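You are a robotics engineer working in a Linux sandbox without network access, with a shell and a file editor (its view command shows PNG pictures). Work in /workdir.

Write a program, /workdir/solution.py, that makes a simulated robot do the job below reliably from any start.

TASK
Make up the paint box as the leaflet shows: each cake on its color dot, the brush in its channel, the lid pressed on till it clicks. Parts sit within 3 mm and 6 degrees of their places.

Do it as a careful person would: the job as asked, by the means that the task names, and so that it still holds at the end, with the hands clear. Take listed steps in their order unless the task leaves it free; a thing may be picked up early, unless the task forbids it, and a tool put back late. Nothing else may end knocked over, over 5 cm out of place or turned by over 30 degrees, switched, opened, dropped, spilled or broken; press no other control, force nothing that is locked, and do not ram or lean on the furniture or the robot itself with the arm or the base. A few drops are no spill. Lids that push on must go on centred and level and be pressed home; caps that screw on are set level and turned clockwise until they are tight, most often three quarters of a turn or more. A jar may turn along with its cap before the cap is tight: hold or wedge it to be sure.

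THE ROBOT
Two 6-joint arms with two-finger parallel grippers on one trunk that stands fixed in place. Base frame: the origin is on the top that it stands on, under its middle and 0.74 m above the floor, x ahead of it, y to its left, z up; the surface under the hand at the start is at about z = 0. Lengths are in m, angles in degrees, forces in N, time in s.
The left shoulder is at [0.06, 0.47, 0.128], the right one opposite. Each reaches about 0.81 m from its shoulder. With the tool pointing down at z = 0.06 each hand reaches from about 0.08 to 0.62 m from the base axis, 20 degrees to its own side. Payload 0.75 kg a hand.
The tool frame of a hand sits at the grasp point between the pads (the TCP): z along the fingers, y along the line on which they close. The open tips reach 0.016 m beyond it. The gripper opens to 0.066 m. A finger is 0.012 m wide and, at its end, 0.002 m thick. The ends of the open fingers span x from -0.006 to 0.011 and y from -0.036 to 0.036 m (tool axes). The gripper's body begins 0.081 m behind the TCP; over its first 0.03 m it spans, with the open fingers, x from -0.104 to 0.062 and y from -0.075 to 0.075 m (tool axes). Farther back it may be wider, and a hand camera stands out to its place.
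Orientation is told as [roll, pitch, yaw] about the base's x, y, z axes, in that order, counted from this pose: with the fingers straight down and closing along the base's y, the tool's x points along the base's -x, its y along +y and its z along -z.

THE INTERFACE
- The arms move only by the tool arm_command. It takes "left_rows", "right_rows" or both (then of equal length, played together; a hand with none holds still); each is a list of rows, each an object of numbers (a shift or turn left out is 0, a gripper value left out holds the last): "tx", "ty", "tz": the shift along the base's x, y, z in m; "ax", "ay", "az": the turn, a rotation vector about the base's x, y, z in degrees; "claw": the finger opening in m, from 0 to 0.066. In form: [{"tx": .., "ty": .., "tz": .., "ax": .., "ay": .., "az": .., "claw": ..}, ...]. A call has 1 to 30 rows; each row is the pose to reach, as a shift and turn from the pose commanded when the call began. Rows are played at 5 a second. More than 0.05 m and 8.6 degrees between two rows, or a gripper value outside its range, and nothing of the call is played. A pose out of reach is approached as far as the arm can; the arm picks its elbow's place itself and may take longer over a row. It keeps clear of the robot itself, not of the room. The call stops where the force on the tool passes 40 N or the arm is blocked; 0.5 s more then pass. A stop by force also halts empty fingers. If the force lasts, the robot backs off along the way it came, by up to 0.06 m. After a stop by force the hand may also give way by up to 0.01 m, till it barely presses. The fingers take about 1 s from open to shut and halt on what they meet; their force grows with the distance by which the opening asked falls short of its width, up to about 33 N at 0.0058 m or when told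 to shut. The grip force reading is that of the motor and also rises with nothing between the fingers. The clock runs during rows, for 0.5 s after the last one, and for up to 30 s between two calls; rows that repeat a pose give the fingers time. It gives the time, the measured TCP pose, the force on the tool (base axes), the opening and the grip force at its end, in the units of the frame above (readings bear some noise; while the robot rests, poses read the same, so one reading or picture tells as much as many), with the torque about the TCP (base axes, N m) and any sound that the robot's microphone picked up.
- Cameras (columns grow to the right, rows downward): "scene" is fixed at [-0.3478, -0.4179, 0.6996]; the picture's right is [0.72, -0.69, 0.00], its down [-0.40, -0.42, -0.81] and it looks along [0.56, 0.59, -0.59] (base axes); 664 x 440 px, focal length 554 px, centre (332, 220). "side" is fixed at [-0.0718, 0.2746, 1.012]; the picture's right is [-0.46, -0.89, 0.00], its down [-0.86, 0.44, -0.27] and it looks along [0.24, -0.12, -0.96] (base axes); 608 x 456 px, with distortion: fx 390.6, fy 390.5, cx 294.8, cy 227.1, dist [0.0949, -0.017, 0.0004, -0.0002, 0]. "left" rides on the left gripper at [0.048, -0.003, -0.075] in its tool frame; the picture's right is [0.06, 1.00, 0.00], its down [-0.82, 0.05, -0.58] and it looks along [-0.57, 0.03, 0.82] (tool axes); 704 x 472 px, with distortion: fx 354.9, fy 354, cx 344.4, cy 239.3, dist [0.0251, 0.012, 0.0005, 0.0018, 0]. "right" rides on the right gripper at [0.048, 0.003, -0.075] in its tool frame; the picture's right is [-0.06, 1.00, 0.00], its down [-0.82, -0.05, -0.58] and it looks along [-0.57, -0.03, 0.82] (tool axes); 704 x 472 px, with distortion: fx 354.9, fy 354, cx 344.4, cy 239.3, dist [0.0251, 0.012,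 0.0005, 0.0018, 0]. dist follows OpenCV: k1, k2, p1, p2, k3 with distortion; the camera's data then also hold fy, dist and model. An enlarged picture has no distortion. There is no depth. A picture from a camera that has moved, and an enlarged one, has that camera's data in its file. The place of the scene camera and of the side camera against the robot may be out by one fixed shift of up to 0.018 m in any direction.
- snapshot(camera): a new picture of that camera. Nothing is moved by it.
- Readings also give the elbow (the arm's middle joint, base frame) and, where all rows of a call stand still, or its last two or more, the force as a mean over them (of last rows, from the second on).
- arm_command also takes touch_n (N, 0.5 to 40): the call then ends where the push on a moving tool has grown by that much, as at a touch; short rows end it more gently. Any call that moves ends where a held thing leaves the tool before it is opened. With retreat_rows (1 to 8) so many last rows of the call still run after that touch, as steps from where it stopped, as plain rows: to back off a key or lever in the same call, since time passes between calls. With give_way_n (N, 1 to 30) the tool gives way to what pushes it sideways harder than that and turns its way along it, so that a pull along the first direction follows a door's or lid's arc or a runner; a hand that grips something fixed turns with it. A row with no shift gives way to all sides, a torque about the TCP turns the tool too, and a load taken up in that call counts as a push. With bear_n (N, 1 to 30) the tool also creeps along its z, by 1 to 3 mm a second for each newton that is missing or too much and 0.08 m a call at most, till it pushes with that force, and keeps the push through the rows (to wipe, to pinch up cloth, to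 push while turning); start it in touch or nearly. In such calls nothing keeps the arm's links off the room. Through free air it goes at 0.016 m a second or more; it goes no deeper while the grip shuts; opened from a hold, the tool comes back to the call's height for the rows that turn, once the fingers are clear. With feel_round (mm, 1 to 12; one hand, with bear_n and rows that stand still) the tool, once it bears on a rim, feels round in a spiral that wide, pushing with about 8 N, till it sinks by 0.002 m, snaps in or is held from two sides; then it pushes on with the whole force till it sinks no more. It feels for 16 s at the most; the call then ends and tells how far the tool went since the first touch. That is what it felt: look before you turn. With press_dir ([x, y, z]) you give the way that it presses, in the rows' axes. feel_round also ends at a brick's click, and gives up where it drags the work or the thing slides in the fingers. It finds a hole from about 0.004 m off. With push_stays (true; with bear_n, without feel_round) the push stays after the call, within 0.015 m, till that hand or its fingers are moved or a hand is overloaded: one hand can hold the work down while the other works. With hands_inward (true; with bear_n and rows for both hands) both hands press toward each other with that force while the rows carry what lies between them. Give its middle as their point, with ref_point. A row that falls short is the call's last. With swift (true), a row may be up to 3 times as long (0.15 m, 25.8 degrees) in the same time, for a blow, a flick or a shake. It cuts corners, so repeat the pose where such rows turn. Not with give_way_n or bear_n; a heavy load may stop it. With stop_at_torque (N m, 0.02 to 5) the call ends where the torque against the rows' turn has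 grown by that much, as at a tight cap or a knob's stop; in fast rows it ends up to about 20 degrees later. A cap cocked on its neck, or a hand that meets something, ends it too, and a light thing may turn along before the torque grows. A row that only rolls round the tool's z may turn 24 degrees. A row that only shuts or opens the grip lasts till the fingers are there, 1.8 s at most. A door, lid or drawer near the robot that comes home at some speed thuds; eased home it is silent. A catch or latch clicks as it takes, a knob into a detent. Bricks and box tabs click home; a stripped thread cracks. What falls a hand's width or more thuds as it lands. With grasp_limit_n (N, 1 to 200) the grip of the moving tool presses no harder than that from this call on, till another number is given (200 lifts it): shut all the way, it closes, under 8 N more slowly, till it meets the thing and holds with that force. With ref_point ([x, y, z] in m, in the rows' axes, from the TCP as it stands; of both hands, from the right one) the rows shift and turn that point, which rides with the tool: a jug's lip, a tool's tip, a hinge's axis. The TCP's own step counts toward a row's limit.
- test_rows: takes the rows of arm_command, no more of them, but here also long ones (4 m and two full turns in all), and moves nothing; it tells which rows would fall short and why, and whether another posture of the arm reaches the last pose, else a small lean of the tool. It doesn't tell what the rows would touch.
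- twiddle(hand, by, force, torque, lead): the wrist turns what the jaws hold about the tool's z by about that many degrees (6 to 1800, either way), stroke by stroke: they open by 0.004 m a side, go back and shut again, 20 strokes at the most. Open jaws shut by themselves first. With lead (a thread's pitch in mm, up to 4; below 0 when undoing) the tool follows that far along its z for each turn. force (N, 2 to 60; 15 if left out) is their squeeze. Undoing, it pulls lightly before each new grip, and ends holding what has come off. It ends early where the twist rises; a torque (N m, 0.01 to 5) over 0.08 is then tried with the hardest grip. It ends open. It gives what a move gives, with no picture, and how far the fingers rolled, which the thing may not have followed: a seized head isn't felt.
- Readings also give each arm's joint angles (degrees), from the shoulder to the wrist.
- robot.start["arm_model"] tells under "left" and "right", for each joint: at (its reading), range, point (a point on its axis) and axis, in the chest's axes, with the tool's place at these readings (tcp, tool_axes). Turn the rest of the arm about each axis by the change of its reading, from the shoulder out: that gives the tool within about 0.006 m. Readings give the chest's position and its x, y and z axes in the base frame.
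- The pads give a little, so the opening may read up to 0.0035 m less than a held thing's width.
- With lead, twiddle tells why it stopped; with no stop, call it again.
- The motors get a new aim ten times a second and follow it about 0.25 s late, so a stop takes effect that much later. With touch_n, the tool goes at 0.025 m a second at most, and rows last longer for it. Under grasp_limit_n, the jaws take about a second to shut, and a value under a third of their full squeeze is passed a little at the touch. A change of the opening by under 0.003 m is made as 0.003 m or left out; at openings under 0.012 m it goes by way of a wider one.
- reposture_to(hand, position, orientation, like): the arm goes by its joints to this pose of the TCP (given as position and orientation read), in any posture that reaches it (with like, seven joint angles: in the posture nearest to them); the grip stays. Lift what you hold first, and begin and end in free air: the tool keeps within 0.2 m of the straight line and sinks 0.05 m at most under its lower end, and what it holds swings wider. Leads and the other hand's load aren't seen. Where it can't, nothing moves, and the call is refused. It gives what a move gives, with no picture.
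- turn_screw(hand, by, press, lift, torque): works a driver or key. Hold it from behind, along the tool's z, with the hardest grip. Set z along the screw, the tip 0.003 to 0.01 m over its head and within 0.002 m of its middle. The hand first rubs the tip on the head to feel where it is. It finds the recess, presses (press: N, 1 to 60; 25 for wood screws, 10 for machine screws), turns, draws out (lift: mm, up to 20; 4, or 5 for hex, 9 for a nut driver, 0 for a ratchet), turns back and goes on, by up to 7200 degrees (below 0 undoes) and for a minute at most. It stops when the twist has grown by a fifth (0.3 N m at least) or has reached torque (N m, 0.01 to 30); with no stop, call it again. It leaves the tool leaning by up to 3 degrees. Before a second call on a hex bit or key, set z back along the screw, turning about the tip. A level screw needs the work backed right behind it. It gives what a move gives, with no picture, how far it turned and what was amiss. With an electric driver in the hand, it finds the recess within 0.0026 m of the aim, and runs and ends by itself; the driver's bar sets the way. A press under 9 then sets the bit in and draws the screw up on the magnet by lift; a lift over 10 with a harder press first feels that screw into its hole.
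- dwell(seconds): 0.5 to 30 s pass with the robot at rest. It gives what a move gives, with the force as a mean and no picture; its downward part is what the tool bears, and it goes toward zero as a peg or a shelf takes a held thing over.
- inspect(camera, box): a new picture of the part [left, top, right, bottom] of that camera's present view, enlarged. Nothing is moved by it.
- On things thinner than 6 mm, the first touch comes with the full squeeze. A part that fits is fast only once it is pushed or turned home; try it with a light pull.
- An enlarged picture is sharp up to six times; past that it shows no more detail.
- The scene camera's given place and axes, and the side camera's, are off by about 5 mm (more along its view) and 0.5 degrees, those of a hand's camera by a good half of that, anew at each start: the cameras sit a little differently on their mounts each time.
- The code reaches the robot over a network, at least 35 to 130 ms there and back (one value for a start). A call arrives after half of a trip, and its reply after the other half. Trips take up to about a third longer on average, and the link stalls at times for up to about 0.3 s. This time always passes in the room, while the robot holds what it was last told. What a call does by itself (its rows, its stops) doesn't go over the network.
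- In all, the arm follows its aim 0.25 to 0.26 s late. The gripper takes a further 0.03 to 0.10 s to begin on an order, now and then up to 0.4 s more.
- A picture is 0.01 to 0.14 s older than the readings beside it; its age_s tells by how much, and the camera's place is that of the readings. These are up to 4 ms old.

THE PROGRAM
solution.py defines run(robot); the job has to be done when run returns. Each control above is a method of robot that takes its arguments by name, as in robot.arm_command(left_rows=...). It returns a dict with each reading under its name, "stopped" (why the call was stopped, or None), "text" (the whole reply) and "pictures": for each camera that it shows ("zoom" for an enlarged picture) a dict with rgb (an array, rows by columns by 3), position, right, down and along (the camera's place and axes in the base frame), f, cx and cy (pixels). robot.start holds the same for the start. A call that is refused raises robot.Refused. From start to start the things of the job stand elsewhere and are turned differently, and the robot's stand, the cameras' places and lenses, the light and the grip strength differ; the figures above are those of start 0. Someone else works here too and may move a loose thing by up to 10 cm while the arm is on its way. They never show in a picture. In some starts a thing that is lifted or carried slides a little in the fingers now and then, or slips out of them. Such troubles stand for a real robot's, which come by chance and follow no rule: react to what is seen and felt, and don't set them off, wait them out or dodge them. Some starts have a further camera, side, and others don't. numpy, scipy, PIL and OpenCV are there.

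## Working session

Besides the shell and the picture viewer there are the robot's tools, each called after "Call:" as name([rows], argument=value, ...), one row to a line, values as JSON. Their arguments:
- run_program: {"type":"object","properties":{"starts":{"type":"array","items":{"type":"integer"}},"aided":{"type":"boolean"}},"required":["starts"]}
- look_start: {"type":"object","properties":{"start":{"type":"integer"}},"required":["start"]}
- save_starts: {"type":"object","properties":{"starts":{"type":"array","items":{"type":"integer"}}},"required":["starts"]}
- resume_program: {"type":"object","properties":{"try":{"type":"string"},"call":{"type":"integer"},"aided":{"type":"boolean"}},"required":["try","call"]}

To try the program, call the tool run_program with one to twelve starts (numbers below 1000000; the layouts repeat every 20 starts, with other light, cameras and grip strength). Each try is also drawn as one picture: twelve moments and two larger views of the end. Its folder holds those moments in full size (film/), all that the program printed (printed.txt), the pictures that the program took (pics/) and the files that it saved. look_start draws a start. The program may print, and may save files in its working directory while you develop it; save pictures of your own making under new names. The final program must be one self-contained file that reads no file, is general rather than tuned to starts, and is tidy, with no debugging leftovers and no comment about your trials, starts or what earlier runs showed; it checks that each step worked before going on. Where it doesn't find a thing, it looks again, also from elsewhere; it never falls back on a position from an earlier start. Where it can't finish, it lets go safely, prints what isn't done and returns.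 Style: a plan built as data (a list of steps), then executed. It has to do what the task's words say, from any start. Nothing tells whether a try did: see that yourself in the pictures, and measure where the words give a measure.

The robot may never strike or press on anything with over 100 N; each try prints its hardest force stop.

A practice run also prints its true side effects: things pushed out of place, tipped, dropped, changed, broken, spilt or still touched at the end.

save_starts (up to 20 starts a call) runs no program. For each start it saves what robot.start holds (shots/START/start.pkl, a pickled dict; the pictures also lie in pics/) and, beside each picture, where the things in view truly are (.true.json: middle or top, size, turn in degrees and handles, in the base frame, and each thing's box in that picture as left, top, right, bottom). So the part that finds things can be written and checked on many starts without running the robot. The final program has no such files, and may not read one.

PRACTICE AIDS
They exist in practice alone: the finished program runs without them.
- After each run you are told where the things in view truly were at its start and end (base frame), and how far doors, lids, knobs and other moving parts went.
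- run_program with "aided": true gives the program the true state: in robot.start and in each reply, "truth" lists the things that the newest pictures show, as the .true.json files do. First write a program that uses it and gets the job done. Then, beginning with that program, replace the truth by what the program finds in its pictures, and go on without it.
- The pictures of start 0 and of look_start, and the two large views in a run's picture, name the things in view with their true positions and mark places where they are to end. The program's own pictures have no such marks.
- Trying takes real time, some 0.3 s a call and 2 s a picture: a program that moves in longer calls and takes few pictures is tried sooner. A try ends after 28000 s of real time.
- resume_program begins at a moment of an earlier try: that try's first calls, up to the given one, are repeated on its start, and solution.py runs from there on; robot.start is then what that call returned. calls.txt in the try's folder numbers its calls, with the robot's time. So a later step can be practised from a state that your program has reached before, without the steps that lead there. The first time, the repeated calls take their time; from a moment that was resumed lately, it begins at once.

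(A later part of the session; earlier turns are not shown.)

```bash
cd /workdir && ls -la . src && wc -l src/*.py && cat src/a_geo.py src/b_view.py
```

```text
.:
total 876
drwxr-xr-x  8 agent agent   4096 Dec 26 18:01 .
drwxr-xr-x 22 root  root    4096 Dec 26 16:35 ..
-rw-r--r--  1 agent agent   1786 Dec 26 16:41 base.py
-rw-r--r--  1 agent agent    200 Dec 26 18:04 build.py
-rw-r--r--  1 agent agent 703816 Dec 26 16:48 cal.pkl
-rw-r--r--  1 agent agent   7805 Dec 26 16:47 cal.py
-rw-r--r--  1 agent agent   1971 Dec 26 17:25 dev.py
-rw-r--r--  1 agent agent   2256 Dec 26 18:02 ds.py
-rw-r--r--  1 agent agent    811 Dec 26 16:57 kin.pkl
-rw-r--r--  1 agent agent   2691 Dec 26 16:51 kin.py
-rw-r--r--  1 agent agent   2024 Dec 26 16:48 kin2.py
-rw-r--r--  1 agent agent    819 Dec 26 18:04 lib.py
-rw-r--r--  1 agent agent   1280 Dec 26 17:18 mkseen.py
-rw-r--r--  1 agent agent    656 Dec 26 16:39 mont.py
drwxr-xr-x  2 agent agent   4096 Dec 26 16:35 pics
-rw-r--r--  1 agent agent    969 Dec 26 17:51 plot.py
drwxr-xr-x 34 agent agent   4096 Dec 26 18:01 runs
drwxr-xr-x 22 agent agent   4096 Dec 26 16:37 shots
-rw-r--r--  1 agent agent  70493 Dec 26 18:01 solution.py
drwxr-xr-x  2 agent agent   4096 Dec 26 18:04 src
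drwxr-xr-x  3 agent agent   4096 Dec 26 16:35 start0
-rw-r--r--  1 agent agent    879 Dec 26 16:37 summ.py
-rw-r--r--  1 agent agent    911 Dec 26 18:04 t.py
-rw-r--r--  1 agent agent   1015 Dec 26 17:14 t2.py
drwxr-xr-x  2 agent agent   4096 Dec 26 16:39 v
-rw-r--r--  1 agent agent   2320 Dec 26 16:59 x1.py
-rw-r--r--  1 agent agent    592 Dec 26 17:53 x2.py
-rw-r--r--  1 agent agent    986 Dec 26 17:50 x3.py
-rw-r--r--  1 agent agent   2337 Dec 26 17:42 x4.py
-rw-r--r--  1 agent agent    946 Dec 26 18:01 x5.py

src:
total 92
drwxr-xr-x 2 agent agent  4096 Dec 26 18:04 .
drwxr-xr-x 8 agent agent  4096 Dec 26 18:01 ..
-rw-r--r-- 1 agent agent  3457 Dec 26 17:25 a_geo.py
-rw-r--r-- 1 agent agent  8991 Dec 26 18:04 b_view.py
-rw-r--r-- 1 agent agent 13429 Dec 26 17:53 c_arm.py
-rw-r--r-- 1 agent agent  7693 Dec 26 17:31 d_case.py
-rw-r--r-- 1 agent agent 10533 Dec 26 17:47 e_cakes.py
-rw-r--r-- 1 agent agent  3397 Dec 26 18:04 ee_long.py
-rw-r--r-- 1 agent agent  5249 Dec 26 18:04 f_room.py
-rw-r--r-- 1 agent agent 19323 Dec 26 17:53 g_job.py
  110 src/a_geo.py
  178 src/b_view.py
  265 src/c_arm.py
  165 src/d_case.py
  206 src/e_cakes.py
   62 src/ee_long.py
  109 src/f_room.py
  381 src/g_job.py
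 1476 total
"""Make up the paint box: cakes on their dots, brush in its channel, lid pressed on.

Each arm first calibrates itself on the case with its hand camera.  Every grasp and
every placement is then aimed by fitting the known shapes of the parts to fresh
pictures, and is checked before the next one.  Lengths are in mm, angles in degrees.
"""
import itertools
import math

import cv2
import numpy as np

# ------------------------------------------------------------------ geometry

X, Y, Z = np.eye(3)
DOWN = np.diag([-1.0, 1.0, -1.0])
SIGNS = np.array(list(itertools.product((-1.0, 1.0), repeat=3)))
inv = np.linalg.inv
norm = np.linalg.norm


class Trouble(Exception):
    """A step didn't work out; the message says what was seen or felt."""


def turn(vector):
    """Rotation matrix of a rotation vector."""
    return cv2.Rodrigues(np.radians(np.asarray(vector, float)))[0]


def turn_vector(rotation):
    return np.degrees(cv2.Rodrigues(np.ascontiguousarray(rotation))[0].ravel())


def frame(position=(0, 0, 0), rotation=np.eye(3)):
    pose = np.eye(4)
    pose[:3, :3], pose[:3, 3] = rotation, position
    return pose


def nudge(six):
    return frame(six[:3], turn(six[3:]))


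def moved(pose, shift=(0, 0, 0), spin=(0, 0, 0)):
    """The pose shifted, and turned about its own origin, in the outer frame's axes."""
    return frame(pose[:3, 3] + shift, turn(spin) @ pose[:3, :3])


def gap(goal, pose):
    """The shift and the turn that take the pose to the goal."""
    return np.r_[goal[:3, 3] - pose[:3, 3], turn_vector(goal[:3, :3] @ pose[:3, :3].T)]


def carry(pose, points):
    return np.asarray(points) @ pose[:3, :3].T + pose[:3, 3]


def unit(vectors):
    return vectors / np.maximum(norm(vectors, axis=-1, keepdims=True), 1e-9)


def angle(a, b):
    return math.degrees(math.acos(np.clip(unit(a) @ unit(b), -1, 1)))


def spin_onto(a, b):
    """The least turn that takes one direction to another."""
    return unit(np.cross(a, b)) * angle(a, b)


def heading(vector):
    return math.degrees(math.atan2(vector[1], vector[0]))


def along(start, end, count):
    """Points spread evenly over a segment."""
    share = (np.arange(count)[:, None] + 0.5) / count
    return np.asarray(start, float) * (1 - share) + np.asarray(end, float) * share


def box_distance(points, pose, half):
    """Distance from each point to a box; below 0 inside it."""
    beyond = np.abs(carry(inv(pose), points)) - half
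    return norm(np.maximum(beyond, 0), axis=-1) + np.minimum(beyond.max(-1), 0)


def hidden(points, eye, pose, half):
    """Which points a box hides from the eye."""
    local = inv(pose)
    start = carry(local, points)
    way = carry(local, eye) - start
    way[np.abs(way) < 1e-9] = 1e-9
    a, b = (-np.asarray(half) - start) / way, (np.asarray(half) - start) / way
    enter, leave = np.minimum(a, b).max(1), np.maximum(a, b).min(1)
    return (enter < leave) & (leave > 0)


def solve(misfit, start, spread, scale=1.0, rounds=4):
    """Robust least squares; the unknowns are expected within `spread` of zero."""
    x = np.array(start, float)
    firmness = 1 / np.asarray(spread, float) ** 2
    for _ in range(rounds):
        errors = misfit(x)
        slopes = np.array([misfit(x + step) - errors for step in np.eye(len(x)) * 0.01]).T * 100
        weighted = slopes.T / (1 + (errors / scale) ** 2)
        x -= np.linalg.solve(weighted @ slopes + np.diag(firmness), weighted @ errors + firmness * x)
    return x


# ------------------------------------------------------------------ pictures

DARKER = (-0.58, -0.58, -0.58)      # how the colour changes going outward over an edge
BRIGHTER = (0.58, 0.58, 0.58)
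TO_WOOD = (1.2, 0.0, -1.2)
ANY = (0.0, 0.0, 0.0)

# Outline of a finger as the camera sees it: x, distance outward from the pad, z (tip frame).
FINGER = np.array([[5, 0, 0], [5, 1.5, 0], [-5, 0, 0], [-29.7, 6.6, -75], [19.7, 35.4, -75], [0, 60, -80]])


def camera_pose(picture):
    axes = np.c_[picture["right"], picture["down"], picture["along"]]
    return frame(np.array(picture["position"]) * 1000, turn(turn_vector(axes)))


def toned(colours):
    return 100 * np.log(colours + 20)


class Edges:
    """Points on a part's edges, with the edge's way, its outward side and its contrast."""

    def __init__(self, rows=(), ratios=False):
        self.rows = np.vstack([np.zeros((0, 12)), *rows])
        self.ratios = ratios                            # colours count by their ratios, as under shade
        self.points, self.ways, self.outward, self.contrast = np.split(self.rows, 4, axis=1)

    @staticmethod
    def line(start, end, outward, contrast, count):
        rest = np.r_[unit(np.subtract(end, start)), outward, contrast]
        return np.c_[along(start, end, count), np.tile(rest, (count, 1))]

    def only(self, keep):
        return Edges([self.rows[keep]], self.ratios)


class Hits:
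    """Where the edges of a part were found in a view."""

    def __init__(self, view, points, pixels, normals, sought):
        self.view, self.points, self.pixels, self.normals = view, points, pixels, normals
        self.sought = sought

    def misfit(self, pose, eye=None):
        """Distances in pixels from the edges of the part at this pose."""
        return ((self.view.project(carry(pose, self.points), eye) - self.pixels) * self.normals).sum(1)


class View:
    """An undistorted picture of a hand camera, with the hand's place and opening."""

    def __init__(self, picture, joints, eye, tip, opening):
        self.rgb = cv2.GaussianBlur(picture["rgb"].astype(np.float32), (0, 0), 0.8)
        self.size = np.array(self.rgb.shape[1::-1])
        self.f = picture["f"]
        self.centre = np.array([picture["cx"], picture["cy"]]) - 0.5
        self.joints, self.eye, self.tip, self.opening = joints, eye, tip, opening
        self.hsv = cv2.cvtColor(self.rgb / 255, cv2.COLOR_RGB2HSV)
        self.fingers = self.finger_mask()
        slopes = np.gradient(toned(self.rgb), axis=(0, 1))
        self.sharpness = np.sqrt(sum((slope ** 2).sum(2) for slope in slopes))

    def project(self, points, eye=None):
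        eye = self.eye if eye is None else eye
        local = (np.asarray(points) - eye[:3, 3]) @ eye[:3, :3]
        return local[..., :2] / np.maximum(local[..., 2:], 1.0) * self.f + self.centre

    def on_plane(self, pixels, height):
        """The points at this height that the pixels show."""
        flat = (np.atleast_2d(pixels) - self.centre) / self.f
        rays = np.c_[flat, np.ones(len(flat))] @ self.eye[:3, :3].T
        return self.eye[:3, 3] + rays * (height - self.eye[2, 3]) / np.minimum(rays[:, 2:], -0.05)

    def scale(self, point):
        """Pixels to the mm at a point."""
        return self.f / max((point - self.eye[:3, 3]) @ self.eye[:3, 2], 20.0)

    def shape(self, points):
        """Mask of the convex hull of some points."""
        mask = np.zeros(self.size[::-1], np.uint8)
        corners = np.clip(self.project(points), -2e4, 2e4) * 8
        cv2.fillConvexPoly(mask, cv2.convexHull(corners.round().astype(np.int32)), 1, cv2.LINE_8, 3)
        return mask

    def finger_mask(self):
        mask = np.zeros(self.size[::-1], np.uint8)
        for side in (-1, 1):
            outline = (FINGER + Y * self.opening / 2) * (1, side, 1)
            mask |= self.shape(carry(self.tip, outline))
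        return mask

    def shows(self, points, margin=3):
        """Which points lie in the picture and clear of the fingers by so many pixels."""
        pixels = self.project(points)
        covered = cv2.dilate(self.fingers, np.ones((2 * int(margin) + 1,) * 2, np.uint8))
        u, v = np.clip(pixels.round().astype(int), 0, self.size - 1).T
        return ((pixels > margin) & (pixels < self.size - 1 - margin)).all(1) & (covered[v, u] == 0)

    def sample(self, pixels):
        pixels = np.asarray(pixels, np.float32)
        grid = pixels if pixels.ndim == 3 else pixels[None]
        colours = cv2.remap(self.rgb, grid[..., 0], grid[..., 1], cv2.INTER_LINEAR,
                            borderMode=cv2.BORDER_REPLICATE)
        return colours.reshape(*pixels.shape[:-1], 3)

    def seek(self, edges, pose, reach, least=5.0):
        """Look across each edge point, up to `reach` pixels, for the step in colour."""
        if not len(edges.points):
            return Hits(self, np.zeros((0, 3)), np.zeros((0, 2)), np.zeros((0, 2)), 0)
        pixels = self.project(carry(pose, edges.points))
        ways = self.project(carry(pose, edges.points + 0.1 * edges.ways)) - pixels
        out = self.project(carry(pose, edges.points + 0.1 * edges.outward)) - pixels
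        normals = unit(np.c_[ways[:, 1], -ways[:, 0]])
        normals *= np.where((normals * out).sum(1) < 0, -1, 1)[:, None]
        steps = np.arange(-math.ceil(reach) - 2, math.ceil(reach) + 2.1, 0.5)
        lines = pixels[:, None] + normals[:, None] * steps[:, None]
        profile = sum(self.sample(lines + unit(ways)[:, None] * k) for k in (-1.5, 0, 1.5)) / 3
        plain, steps = profile[:, 3:] - profile[:, :-3], steps[:-3] + 0.75
        change = toned(profile[:, 3:]) - toned(profile[:, :-3]) if edges.ratios else plain
        strength = np.where(edges.contrast.any(1)[:, None],
                            (change * edges.contrast[:, None]).sum(2), norm(change, axis=2))
        before, here, after = strength[:, :-2], strength[:, 1:-1], strength[:, 2:]
        peaks = here * ((here >= before) & (here > after)) * np.exp(-0.5 * (steps[1:-1] / reach) ** 2)
        rows, best = np.arange(len(pixels)), peaks.argmax(1) + 1
        found = (peaks.max(1) > 0) & (strength[rows, best] > least)
        if edges.ratios:                                # ratios draw an edge toward its dark side
            strength = (plain * unit(plain[rows, best])[:, None]).sum(2)
            for _ in range(4):
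                best = np.clip(best + np.argmax([strength[rows, best + k] for k in (-1, 0, 1)], 0) - 1, 1, len(steps) - 2)
        before, here, after = (strength[rows, best + k] for k in (-1, 0, 1))
        offset = steps[best] + np.clip(0.25 * (before - after) / np.minimum(before - 2 * here + after, -1e-6), -0.5, 0.5)
        found &= np.abs(offset) <= reach
        pixels = pixels + normals * offset[:, None]
        return Hits(self, edges.points[found], pixels[found], normals[found], len(found))


def track(views, edges_in, pose, spread, reaches, least=5.0):
    """Fit a part's pose to its edges.  `spread` is how far it may be off, in its own axes.

    Returns the pose and the share of the edge points that agree with it.
    """
    x = np.zeros(6)
    for reach in reaches:
        now = pose @ nudge(x)
        scales = [view.scale(now[:3, 3]) for view in views]
        hits = [view.seek(edges_in(view, now), now, max(reach * scale, 2.0), least)
                for view, scale in zip(views, scales)]

        def misfit(six):
            return np.concatenate([found.misfit(pose @ nudge(six)) for found in hits]) / 1.5

        x = solve(misfit, x, spread, scale=max(0.5, 0.2 * reach * max(scales)), rounds=3)
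    pose = pose @ nudge(x)
    close = sum((np.abs(found.misfit(pose)) < max(1.2, 0.3 * scale)).sum()
                for found, scale in zip(hits, scales))
    return pose, close / max(sum(found.sought for found in hits), 12)


def locate(view, height, marks, yaws=range(0, 360, 4)):
    """The level pose that best puts a part's marks, each a mask and its points, where a view has them."""
    grid = np.stack(np.meshgrid(np.arange(20, 520, 2.0), np.arange(-480, 480, 2.0), [height], indexing="ij"), -1)[:, :, 0]
    pixels = view.project(grid).astype(np.float32)
    maps = [cv2.remap(cv2.dilate(mask.astype(np.float32), np.ones((3, 3))), pixels[..., 0], pixels[..., 1],
                      cv2.INTER_LINEAR) for mask, _ in marks]
    maps = [cv2.GaussianBlur(cv2.dilate(plan, np.ones((3, 3))), (0, 0), 1.2) for plan in maps]
    best = (None, -1.0)
    for yaw in yaws:
        votes = 0
        for plan, (_, points) in zip(maps, marks):
            kernel = np.zeros((145, 145), np.float32)
            np.add.at(kernel, tuple(((points @ turn(Z * yaw).T)[:, :2] / 2 + 72).round().astype(int).T), 1)
            votes = votes + cv2.filter2D(plan, -1, kernel, borderType=cv2.BORDER_CONSTANT)
        if votes.max() > best[1]:
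            best = frame(grid[np.unravel_index(votes.argmax(), votes.shape)], turn(Z * yaw)), votes.max()
    return best[0], best[1] / sum(len(points) for _, points in marks)
```

```bash
cd /workdir && cat src/c_arm.py src/d_case.py
```

```text
# ------------------------------------------------------------------ arms

USED = [0, 1, 3, 4, 5, 6]                               # the six joints among the seven readings
TIP = frame((3.45, 0.0, 16.3))                          # middle between the fingertips, from the TCP
PLAY = np.array([0.19, 1.0, 0.42, 0.09, 0.2, 0.13])     # half of each joint's friction dead band
OFFSET_SPREAD = np.r_[[1.5] * 5, 2.5, [0.15] * 2, [0.4] * 2, [1.2] * 3, [0.3] * 3]
WIDE = 66.0
REACH = 565.0                                           # from a shoulder, with the fingers pointing down


class Arm:
    """One arm: calibrated kinematics, and moves that make up for the joints' friction.

    Poses are those of the tip frame: the tool's axes, set between the ends of the fingers.
    """

    def __init__(self, robot, name):
        self.robot, self.name = robot, name
        self.side = 1 if name == "left" else -1
        start = robot.start
        model = start["arm_model"][name]
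        chest = frame(np.array(start["chest position"]) * 1000, np.array(start["chest axes"]).T)
        self.rest = np.array(model["at"])[USED]
        self.limits = np.array(model["range"])[USED]
        self.pivots = carry(chest, np.array(model["point"])[USED] * 1000)
        self.axes = unit(np.array(model["axis"])[USED] @ chest[:3, :3].T)
        tool_axes = turn(turn_vector(chest[:3, :3] @ np.array(model["tool_axes"]).T))
        self.home = frame(carry(chest, np.array(model["tcp"]) * 1000), tool_axes)
        picture = start["pictures"][name]
        self.lens = picture["f"], np.array([picture["cx"], picture["cy"]])
        self.frame_size = np.array(picture["rgb"].shape[1::-1])
        self.told_mount = inv(self.home) @ camera_pose(picture)
        self.mount = inv(TIP) @ self.told_mount         # the camera in the tip frame
        self.offsets = np.zeros(len(OFFSET_SPREAD))     # joint zeros, sag, and the hand's seat
        self.base = np.eye(4)
        self.joints = self.rest.copy()
        self.aim = self.rest.copy()                     # the joint angles that were last asked for
        self.lead = np.zeros(6)                         # aim less reading, midway in the dead band
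        self.opening = self.claw = WIDE
        self.reply = start

    # -- kinematics

    def chain(self, joints):
        """The TCP by the nominal model, with the joints' axes and pivots."""
        rotation, shift, axes, pivots = np.eye(3), np.zeros(3), [], []
        for axis, pivot, change in zip(self.axes, self.pivots, joints - self.rest):
            axes.append(rotation @ axis)
            pivots.append(rotation @ pivot + shift)
            rotation = rotation @ turn(axis * change)
            shift = pivots[-1] - rotation @ pivot
        return frame(shift, rotation) @ self.home, np.array(axes), np.array(pivots)

    def tip_at(self, joints, offsets=None):
        """Where the fingertips truly are at these joint readings."""
        offsets = self.offsets if offsets is None else offsets
        tcp, axes, pivots = self.chain(joints)
        masses = np.array([pivots[1] + pivots[2], pivots[2] + pivots[4], pivots[4] + tcp[:3, 3]]) / 2
        levers = np.array([masses[min(j - 1, 2):].sum(0) - (3 - min(j - 1, 2)) * pivots[j]
                           for j in range(1, 5)])
        loads = 0.0075 * (axes[1:5, 1] * levers[:, 0] - axes[1:5, 0] * levers[:, 1])
        bent = joints + offsets[:6] + np.r_[0, offsets[6:10] * loads, 0]
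        return self.base @ self.chain(bent)[0] @ TIP @ nudge(offsets[10:])

    def rates(self, joints, point=None):
        """Shift of a point of the hand, and turn, for one degree of each joint."""
        tcp, axes, pivots = self.chain(joints)
        point = tcp[:3, 3] if point is None else point
        return np.r_[np.radians(np.cross(axes, point - pivots).T), axes.T]

    def true_rates(self, point=(0, 0, 0)):
        """The same by the calibrated model, at the present posture, for a point in the tip frame."""
        now = self.tip @ frame(point)
        return np.array([gap(self.tip_at(self.joints + step) @ frame(point), now) for step in np.eye(6) / 10]).T * 10

    def joints_for(self, goal, seed, model=None):
        """Joint readings that bring the tip (or `model`) to the goal; None if there are none."""
        joints = np.array(seed, float)
        for _ in range(40):
            now = (model or self.tip_at)(joints)
            error = gap(goal, now)
            if np.abs(error).max() < 0.005:
                return joints
            step = np.linalg.lstsq(self.rates(joints, now[:3, 3]), error, rcond=1e-5)[0]
            joints += step / max(1.0, np.abs(step).max() / 20)
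        return None

    def posture(self, goal):
        """The elbow-up posture for a tip pose, if it lies well within the joints' ranges."""
        bearing = heading(goal[:3, 3] - self.pivots[0]) - heading(self.home[:3, 3] - self.pivots[0])
        seed = np.array([self.rest[0] + bearing * self.axes[0, 2], 15, 90, 0, 75, 0])
        error = gap(goal, self.chain(seed)[0])
        seed[5] = error[5] * np.sign(self.axes[5, 2])
        joints = self.joints_for(goal, seed)
        if joints is None:
            return None
        joints[5] = (joints[5] + 180) % 360 - 180
        inside = (joints > self.limits[:, 0] + 6) & (joints < self.limits[:, 1] - 6)
        return joints if inside.all() and joints[2] > 32 and joints[4] > 15 else None

    def reaches(self, pose, extra=0.0):
        return norm((pose[:3, 3] - self.pivots[0])[:2]) < REACH + extra

    @property
    def tip(self):
        return self.tip_at(self.joints)

    # -- readings

    def note(self, tcp):
        """Take in a reading of the TCP, which is finer than those of the joints."""
        joints = self.joints_for(tcp, self.joints, lambda q: self.chain(q)[0])
        if joints is not None:
            self.joints = joints

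    def look(self, points=None, margin=0.0):
        """A picture, enlarged to the given points and so many mm round them."""
        low, high = np.zeros(2), self.frame_size.astype(float)
        if points is not None:
            local = carry(inv(self.tip @ self.mount), np.atleast_2d(points))
            depth = np.maximum(local[:, 2:], 20)
            pixels = local[:, :2] / depth * self.lens[0] + self.lens[1]
            rim = margin * self.lens[0] / depth
            first, last = (pixels - rim).min(0), (pixels + rim).max(0)
            span = self.frame_size * np.clip(((last - first) / self.frame_size).max(), 0.18, 1)
            low = np.clip((first + last - span) / 2, 0, self.frame_size - span)
            high = low + span
        box = [int(round(value)) for value in (*low, *high)]
        picture = self.robot.inspect(camera=self.name, box=box)["pictures"]["zoom"]
        self.note(camera_pose(picture) @ inv(self.told_mount))
        tip = self.tip
        return View(picture, self.joints.copy(), tip @ self.mount, tip, self.opening)

    # -- moves

    def play(self, aims, claw=None, **options):
        """Play rows given as joint aims.  Returns why they were cut short, if they were."""
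        if claw is not None:
            self.claw = float(np.clip(claw, 0, WIDE))
        steps = []
        for last, aim in zip([self.aim, *aims], aims):
            stride = gap(self.chain(aim)[0], self.chain(last)[0])
            count = max(1, math.ceil(norm(stride[:3]) / 46), math.ceil(norm(stride[3:]) / 8.2))
            steps += [last + (aim - last) * (k + 1) / count for k in range(count)]
        for first in range(0, len(steps), 21):
            part = steps[first:first + 21]
            origin = self.chain(self.aim)[0]
            self.reply = self.robot.arm_command(**{self.name + "_rows": [self.row(aim, origin) for aim in part]},
                                                **options)
            self.read()
            cut = self.reply["stopped"] or ("out of reach" in self.reply["text"] and "out of reach")
            if cut:
                self.aim = self.joints + self.lead
                return cut
            self.aim = part[-1].copy()
        return None

    def permits(self, path):
        """Whether the robot would follow a joint path without meeting itself."""
        origin = self.chain(self.aim)[0]
        rows = [self.row(joints + self.lead, origin) for joints in path[::-1][::len(path) // 28 + 1][::-1]]
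        try:
            return "short" not in self.robot.test_rows(**{self.name + "_rows": rows})["text"]
        except self.robot.Refused:
            return False

    def allows(self, *goals):
        """Whether the arm can take these tip poses."""
        path = [self.posture(goal) for goal in goals]
        return all(joints is not None for joints in path) and self.permits(path)

    def row(self, aim, origin):
        step = gap(self.chain(aim)[0], origin)
        values = *(step[:3] / 1000), *step[3:], self.claw / 1000
        return dict(zip(("tx", "ty", "tz", "ax", "ay", "az", "claw"), map(float, values)))

    def read(self):
        told = {key: self.reply[f"{self.name}_{key}"]
                for key in ("position", "orientation", "joint angles", "gripper_width")}
        roll, pitch, yaw = told["orientation"]
        self.joints = np.array(told["joint angles"])[USED]
        self.note(frame(np.array(told["position"]) * 1000,
                        turn(Z * yaw) @ turn(Y * pitch) @ turn(X * roll) @ DOWN))
        self.opening = told["gripper_width"] * 1000

    def steer(self, path, hold=1, touching=False, **options):
        """Take the joints along a path: each aim leads by the dead band, and rests in its middle."""
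        aims, last, ways = [], self.joints, np.zeros(6)
        for joints in path:
            ways = np.where(np.abs(joints - last) > 1e-3, np.sign(joints - last), ways)
            aims.append(joints + self.lead + ways * PLAY)
            last = joints
        cut = self.play([*aims, *[aims[-1]] * hold, last + self.lead], **options)
        if not cut and not touching:
            self.lead = np.where(ways == 0, self.lead, self.aim - self.joints)
        return cut

    def route(self, goals, pace):
        """Joint path along straight lines through tip poses; the wrist turns the way that is open."""
        path, pose, joints = [], self.tip, self.joints
        for goal in goals:
            end = self.posture(goal)
            if end is None:
                raise Trouble(f"the {self.name} hand can't reach {goal[:3, 3].round()}")
            step = gap(goal, pose)
            count = math.ceil(max(norm(step[:3]) / pace, norm(step[3:]) / 6, 1,
                                  np.abs(end - joints).max() / 6.5))
            first = joints
            for share in np.arange(1, count + 1) / count:
                between = first + (end - first) * share
                target = frame(pose[:3, 3] + step[:3] * share, self.tip_at(between)[:3, :3])
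                joints = self.joints_for(target, between)
                joints = between if joints is None else joints
                path.append(joints)
            pose = goal
        return path

    def go(self, *goals, pace=28.0, hold=1, **options):
        """Move through tip poses, to within a few mm."""
        stopped = self.steer(self.route(goals, pace), hold=hold, **options)
        if stopped:
            raise Trouble(f"the {self.name} hand was stopped: {stopped}")

    def inch(self, goal, point=(0, 0, 0), sink=True, touching=False, rows=2):
        """A short move that takes `point` of the hand to its place at the goal, or just over it.

        Friction makes the large joints unfit for small steps to and fro, so the shoulder
        only ever lowers the hand and the wrist does the rest.
        """
        tip, rates = self.tip, self.true_rates(point)
        error = np.r_[carry(goal, point) - carry(tip, point), gap(goal, tip)[3:]]
        step = np.zeros(6)
        step[[1, 3, 4, 5]] = np.linalg.solve(rates[np.ix_((0, 1, 2, 5), (1, 3, 4, 5))], error[[0, 1, 2, 5]])
        if not sink or step[1] * rates[2, 1] > -0.3:
            step[1], step[3:] = 0, np.linalg.solve(rates[(0, 1, 5), 3:], error[[0, 1, 5]])
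        step[np.abs(step) < 0.05] = 0
        say("      inch", error, step, quiet=True)
        if self.steer([self.joints + step * (k + 1) / rows for k in range(rows)], touching=touching):
            raise Trouble(f"the {self.name} hand met something: {self.reply['stopped']}")

    def off(self, goal, point=(0, 0, 0)):
        """Where `point` of the hand is, counted from its place at the goal."""
        return carry(self.tip, point) - carry(goal, point)

    def settle(self, goal, within, point=(0, 0, 0), tries=3):
        """Bring `point` of the hand over its place at the goal."""
        for _ in range(tries):
            if norm(self.off(goal, point)[:2]) > within:
                self.inch(goal, point, sink=False, rows=1)

    def lower(self, goal, point=(0, 0, 0), within=1.0):
        """Come straight down to a tip pose, in steps that get shorter."""
        for _ in range(5):
            height = self.off(goal, point)[2]
            if height < 1.1:
                break
            self.inch(moved(goal, Z * (0.3 * height if height > 5 else 0.2)), point, touching=height < 5)
            if self.off(goal, point)[2] > 2:
                self.settle(goal, 1.5 * within, point, 1)

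    def grip(self, opening, **options):
        self.play([self.aim] * 3, claw=opening, **options)
        return self.opening


# ------------------------------------------------------------------ the case

COLOURS = ["white", "yellow", "orange", "red", "pink", "purple", "blue", "teal", "green", "brown", "black"]
TINTS = {                                   # hue from and to, saturation from and to
    "yellow": (41, 64, 0.6, 1.0),
    "orange": (14, 36, 0.7, 1.0),
    "red": (-14, 11, 0.7, 1.0),
    "pink": (312, 355, 0.15, 0.7),
    "purple": (252, 295, 0.45, 1.0),
    "blue": (212, 248, 0.5, 1.0),
    "teal": (158, 195, 0.45, 1.0),
    "green": (92, 145, 0.45, 1.0),
    "brown": (10, 27, 0.5, 0.9),
    "white": (0, 360, 0.0, 0.15),
    "black": (0, 360, 0.0, 0.5),
}
BOARD = 9.0                                 # height of the board's top
# The case's frame lies under its middle, with x across it toward the wells and y toward white.
CASE_HALF = np.array([29.0, 136.5])
WALL_HALF = np.array([25.6, 133.3])
FLANGE, FLOOR, RIM = 2.5, 3.0, 8.0
WELLS, WELL_HALF = 7.1, np.array([16.2, 10.6])
CHANNEL, CHANNEL_HALF = -17.4, np.array([5.9, 93.2])
DOT_RADIUS = 6.4
DOTS = np.array([[9.9, 120.0 - 24 * k, 3.5] for k in range(11)])
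CAKE_HALF = np.array([15.5, 10.0, 6.5])


def well(colour):
    """Pose of a seated cake in the case's frame."""
    return frame((WELLS, DOTS[COLOURS.index(colour), 1], FLOOR + CAKE_HALF[2]))


def tinted(hsv, colour):
    first, last, least, most = TINTS[colour]
    return ((hsv[..., 0] - first) % 360 <= last - first) & (hsv[..., 1] >= least) & (hsv[..., 1] <= most)


def find_dots(view):
    """The row of dots in a view, as {well number: pixel}; the camera's pose may be well out."""
    spots = []
    for colour in COLOURS[1:9]:
        mask = tinted(view.hsv, colour) & (view.hsv[..., 1] * view.hsv[..., 2] > (0.35 if colour in COLOURS[:3] else 0.12))
        _, _, stats, middles = cv2.connectedComponentsWithStats(mask.astype(np.uint8))
        for (_, _, width, height, area), pixel in zip(stats[1:], middles[1:]):
            if area < max(20, 0.55 * width * height):
                continue
            place, right, below = view.on_plane(pixel + [[0, 0], [1, 0], [0, 1]], BOARD + FLOOR)
            size = area * norm(np.cross(right - place, below - place)) / (math.pi * DOT_RADIUS ** 2)
            if 0.55 < size < 1.6:
                spots.append((COLOURS.index(colour), pixel, place))
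    best = {}
    for (a, _, first), (b, _, second) in itertools.combinations(spots, 2):
        if a != b and 20 < norm(second - first) / abs(b - a) < 28:
            row = {k: pixel for k, pixel, place in spots
                   if norm(first + (second - first) * (k - a) / (b - a) - place) < 3}
            best = max(best, row, key=len)
    return best if len(best) >= 3 else {}


def case_from_dots(view, dots):
    numbers = np.array(list(dots))
    places = view.on_plane(np.array(list(dots.values())), BOARD + FLOOR)
    rotation = turn(Z * (heading(places[numbers.argmin()] - places[numbers.argmax()]) - 90))
    return frame(np.r_[(places.mean(0) - rotation @ DOTS[numbers].mean(0))[:2], BOARD], rotation)


def rim_edges(middle, half, counts):
    """The four edges round a hollow in the case; it is darker inside."""
    return [Edges.line(middle + out * half[1 - axis] - way * (half[axis] - 1.5),
                       middle + out * half[1 - axis] + way * (half[axis] - 1.5), -out, DARKER, counts[axis])
            for axis, way, across in ((0, X, Y), (1, Y, X)) for out in (across, -across)]


def case_edges(view, case, filled=(), others=(), rims=True):
    """The edges of the case that a view shows; `others` are boxes (pose, half) in the way."""
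    eye = carry(inv(case), view.eye[:3, 3])
    rows = []
    for axis, side in itertools.product((0, 1), (-1, 1)):
        out, way = np.eye(3)[axis] * side, np.eye(3)[1 - axis]
        corners = [(CASE_HALF, 0.0), (CASE_HALF, FLANGE), (WALL_HALF, RIM)]
        half, height = max(corners, key=lambda c: (c[0][axis] - eye @ out) / (eye[2] - c[1]))
        middle, span = out * half[axis] + Z * height, way * (half[1 - axis] - 3)
        rows.append(Edges.line(middle - span, middle + span, out, TO_WOOD, (50, 12)[axis]))
    spokes = np.array([turn(Z * a)[0] for a in range(0, 360, 15)])
    for colour, dot in zip(COLOURS, DOTS):
        if colour not in filled:
            middle = np.array([WELLS, dot[1], RIM])
            ring = dot + spokes * DOT_RADIUS
            at_rim = ring + (eye - ring) * (RIM - dot[2]) / (eye[2] - dot[2])
            in_sight = (np.abs(at_rim - middle)[:, :2] < WELL_HALF - 1).all(1)
            rows.append(np.c_[ring, np.cross(Z, spokes), spokes, np.zeros_like(ring)][in_sight])
            rows += rim_edges(middle, WELL_HALF, (8, 5)) if rims else []
    rows += rim_edges(np.array([CHANNEL, 0, RIM]), CHANNEL_HALF, (6, 30)) if rims else []
    edges = Edges(rows)
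    points = carry(case, edges.points)
    keep = view.shows(points, 4 + view.f / 120)
    for pose, half in [*others, *((case @ well(colour), CAKE_HALF) for colour in filled)]:
        keep &= ~hidden(points, view.eye[:3, 3], pose, half + 1.2)
    return edges.only(keep)


def fit_arm(arm, views, case):
    """Calibrate an arm on pictures of the case.  Returns the case's pose as this arm finds it."""
    sightings = [(view, dots) for view, dots in ((view, find_dots(view)) for view in views) if dots]
    spread = np.r_[OFFSET_SPREAD, 10, 10, 3]
    x = np.r_[arm.offsets, 0, 0, 0]

    def placed(x):
        return case @ frame((x[-3], x[-2], 0), turn(Z * x[-1]))

    def eye(view, x):
        return arm.tip_at(view.joints, x[:-3]) @ arm.mount

    def dot_misfit(x):
        return np.concatenate([(view.project(carry(placed(x), DOTS[list(dots)]), eye(view, x))
                                - list(dots.values())).ravel() for view, dots in sightings])

    def edge_misfit(x):
        return np.concatenate([found.misfit(placed(x), eye(found.view, x)) for found in hits]) / 3

    for scale in (50, 8, 2):
        x = solve(dot_misfit, x, spread, scale, rounds=2)
    for reach in (6, 4, 3):
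        for view in views:
            view.eye = eye(view, x)
        hits = [view.seek(case_edges(view, placed(x), rims=False), placed(x), reach) for view in views]
        x = solve(edge_misfit, x, spread, reach / 10, rounds=2)
    arm.offsets = x[:-3]
    return placed(x), 3 * np.median(np.abs(edge_misfit(x)))


def fit_fingers(arm, views):
    """Find where the hand camera sits against the fingertips.  Returns the share of edges that fit."""
    def finger_edges(view, _):
        rows = []
        for side in (-1, 1):
            near, outer, far, far_up, outer_up = (FINGER[:5] + Y * view.opening / 2) * (1, side, 1)
            rows += [Edges.line(near - X, far + X, -Y * side, BRIGHTER, 10),
                     Edges.line(*along(far, far_up, 20)[[0, 5]], -Y * side, BRIGHTER, 10),
                     Edges.line(*along(outer, outer_up, 20)[[0, 5]], X, BRIGHTER, 10)]
        return Edges(rows)

    for view in views:
        view.eye = arm.mount
    tip, share = track(views, finger_edges, np.eye(4), [4, 4, 4, 0.05, 0.05, 0.05], (6, 5, 3, 1.5, 0.8), 20)
    if share > 0.5:
        arm.mount = inv(tip) @ arm.mount
    for view in views:
        view.eye = view.tip @ arm.mount
        view.fingers = view.finger_mask()
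    return share


def hand_pose(position, yaw=0.0, lean=(0, 0, 0)):
    """A tip pose with the fingers down, turned by `yaw` and then leant."""
    return frame(position, turn(lean) @ turn(Z * yaw) @ DOWN)


def viewing(point, distance, yaw=0.0, lean=(0, 0, 0)):
    """A tip pose from which the camera sees a point just short of the fingertips."""
    pose = hand_pose(point, yaw, lean)
    return pose @ frame((-44.5 + 0.27 * (distance + 91), 0, -distance))
```

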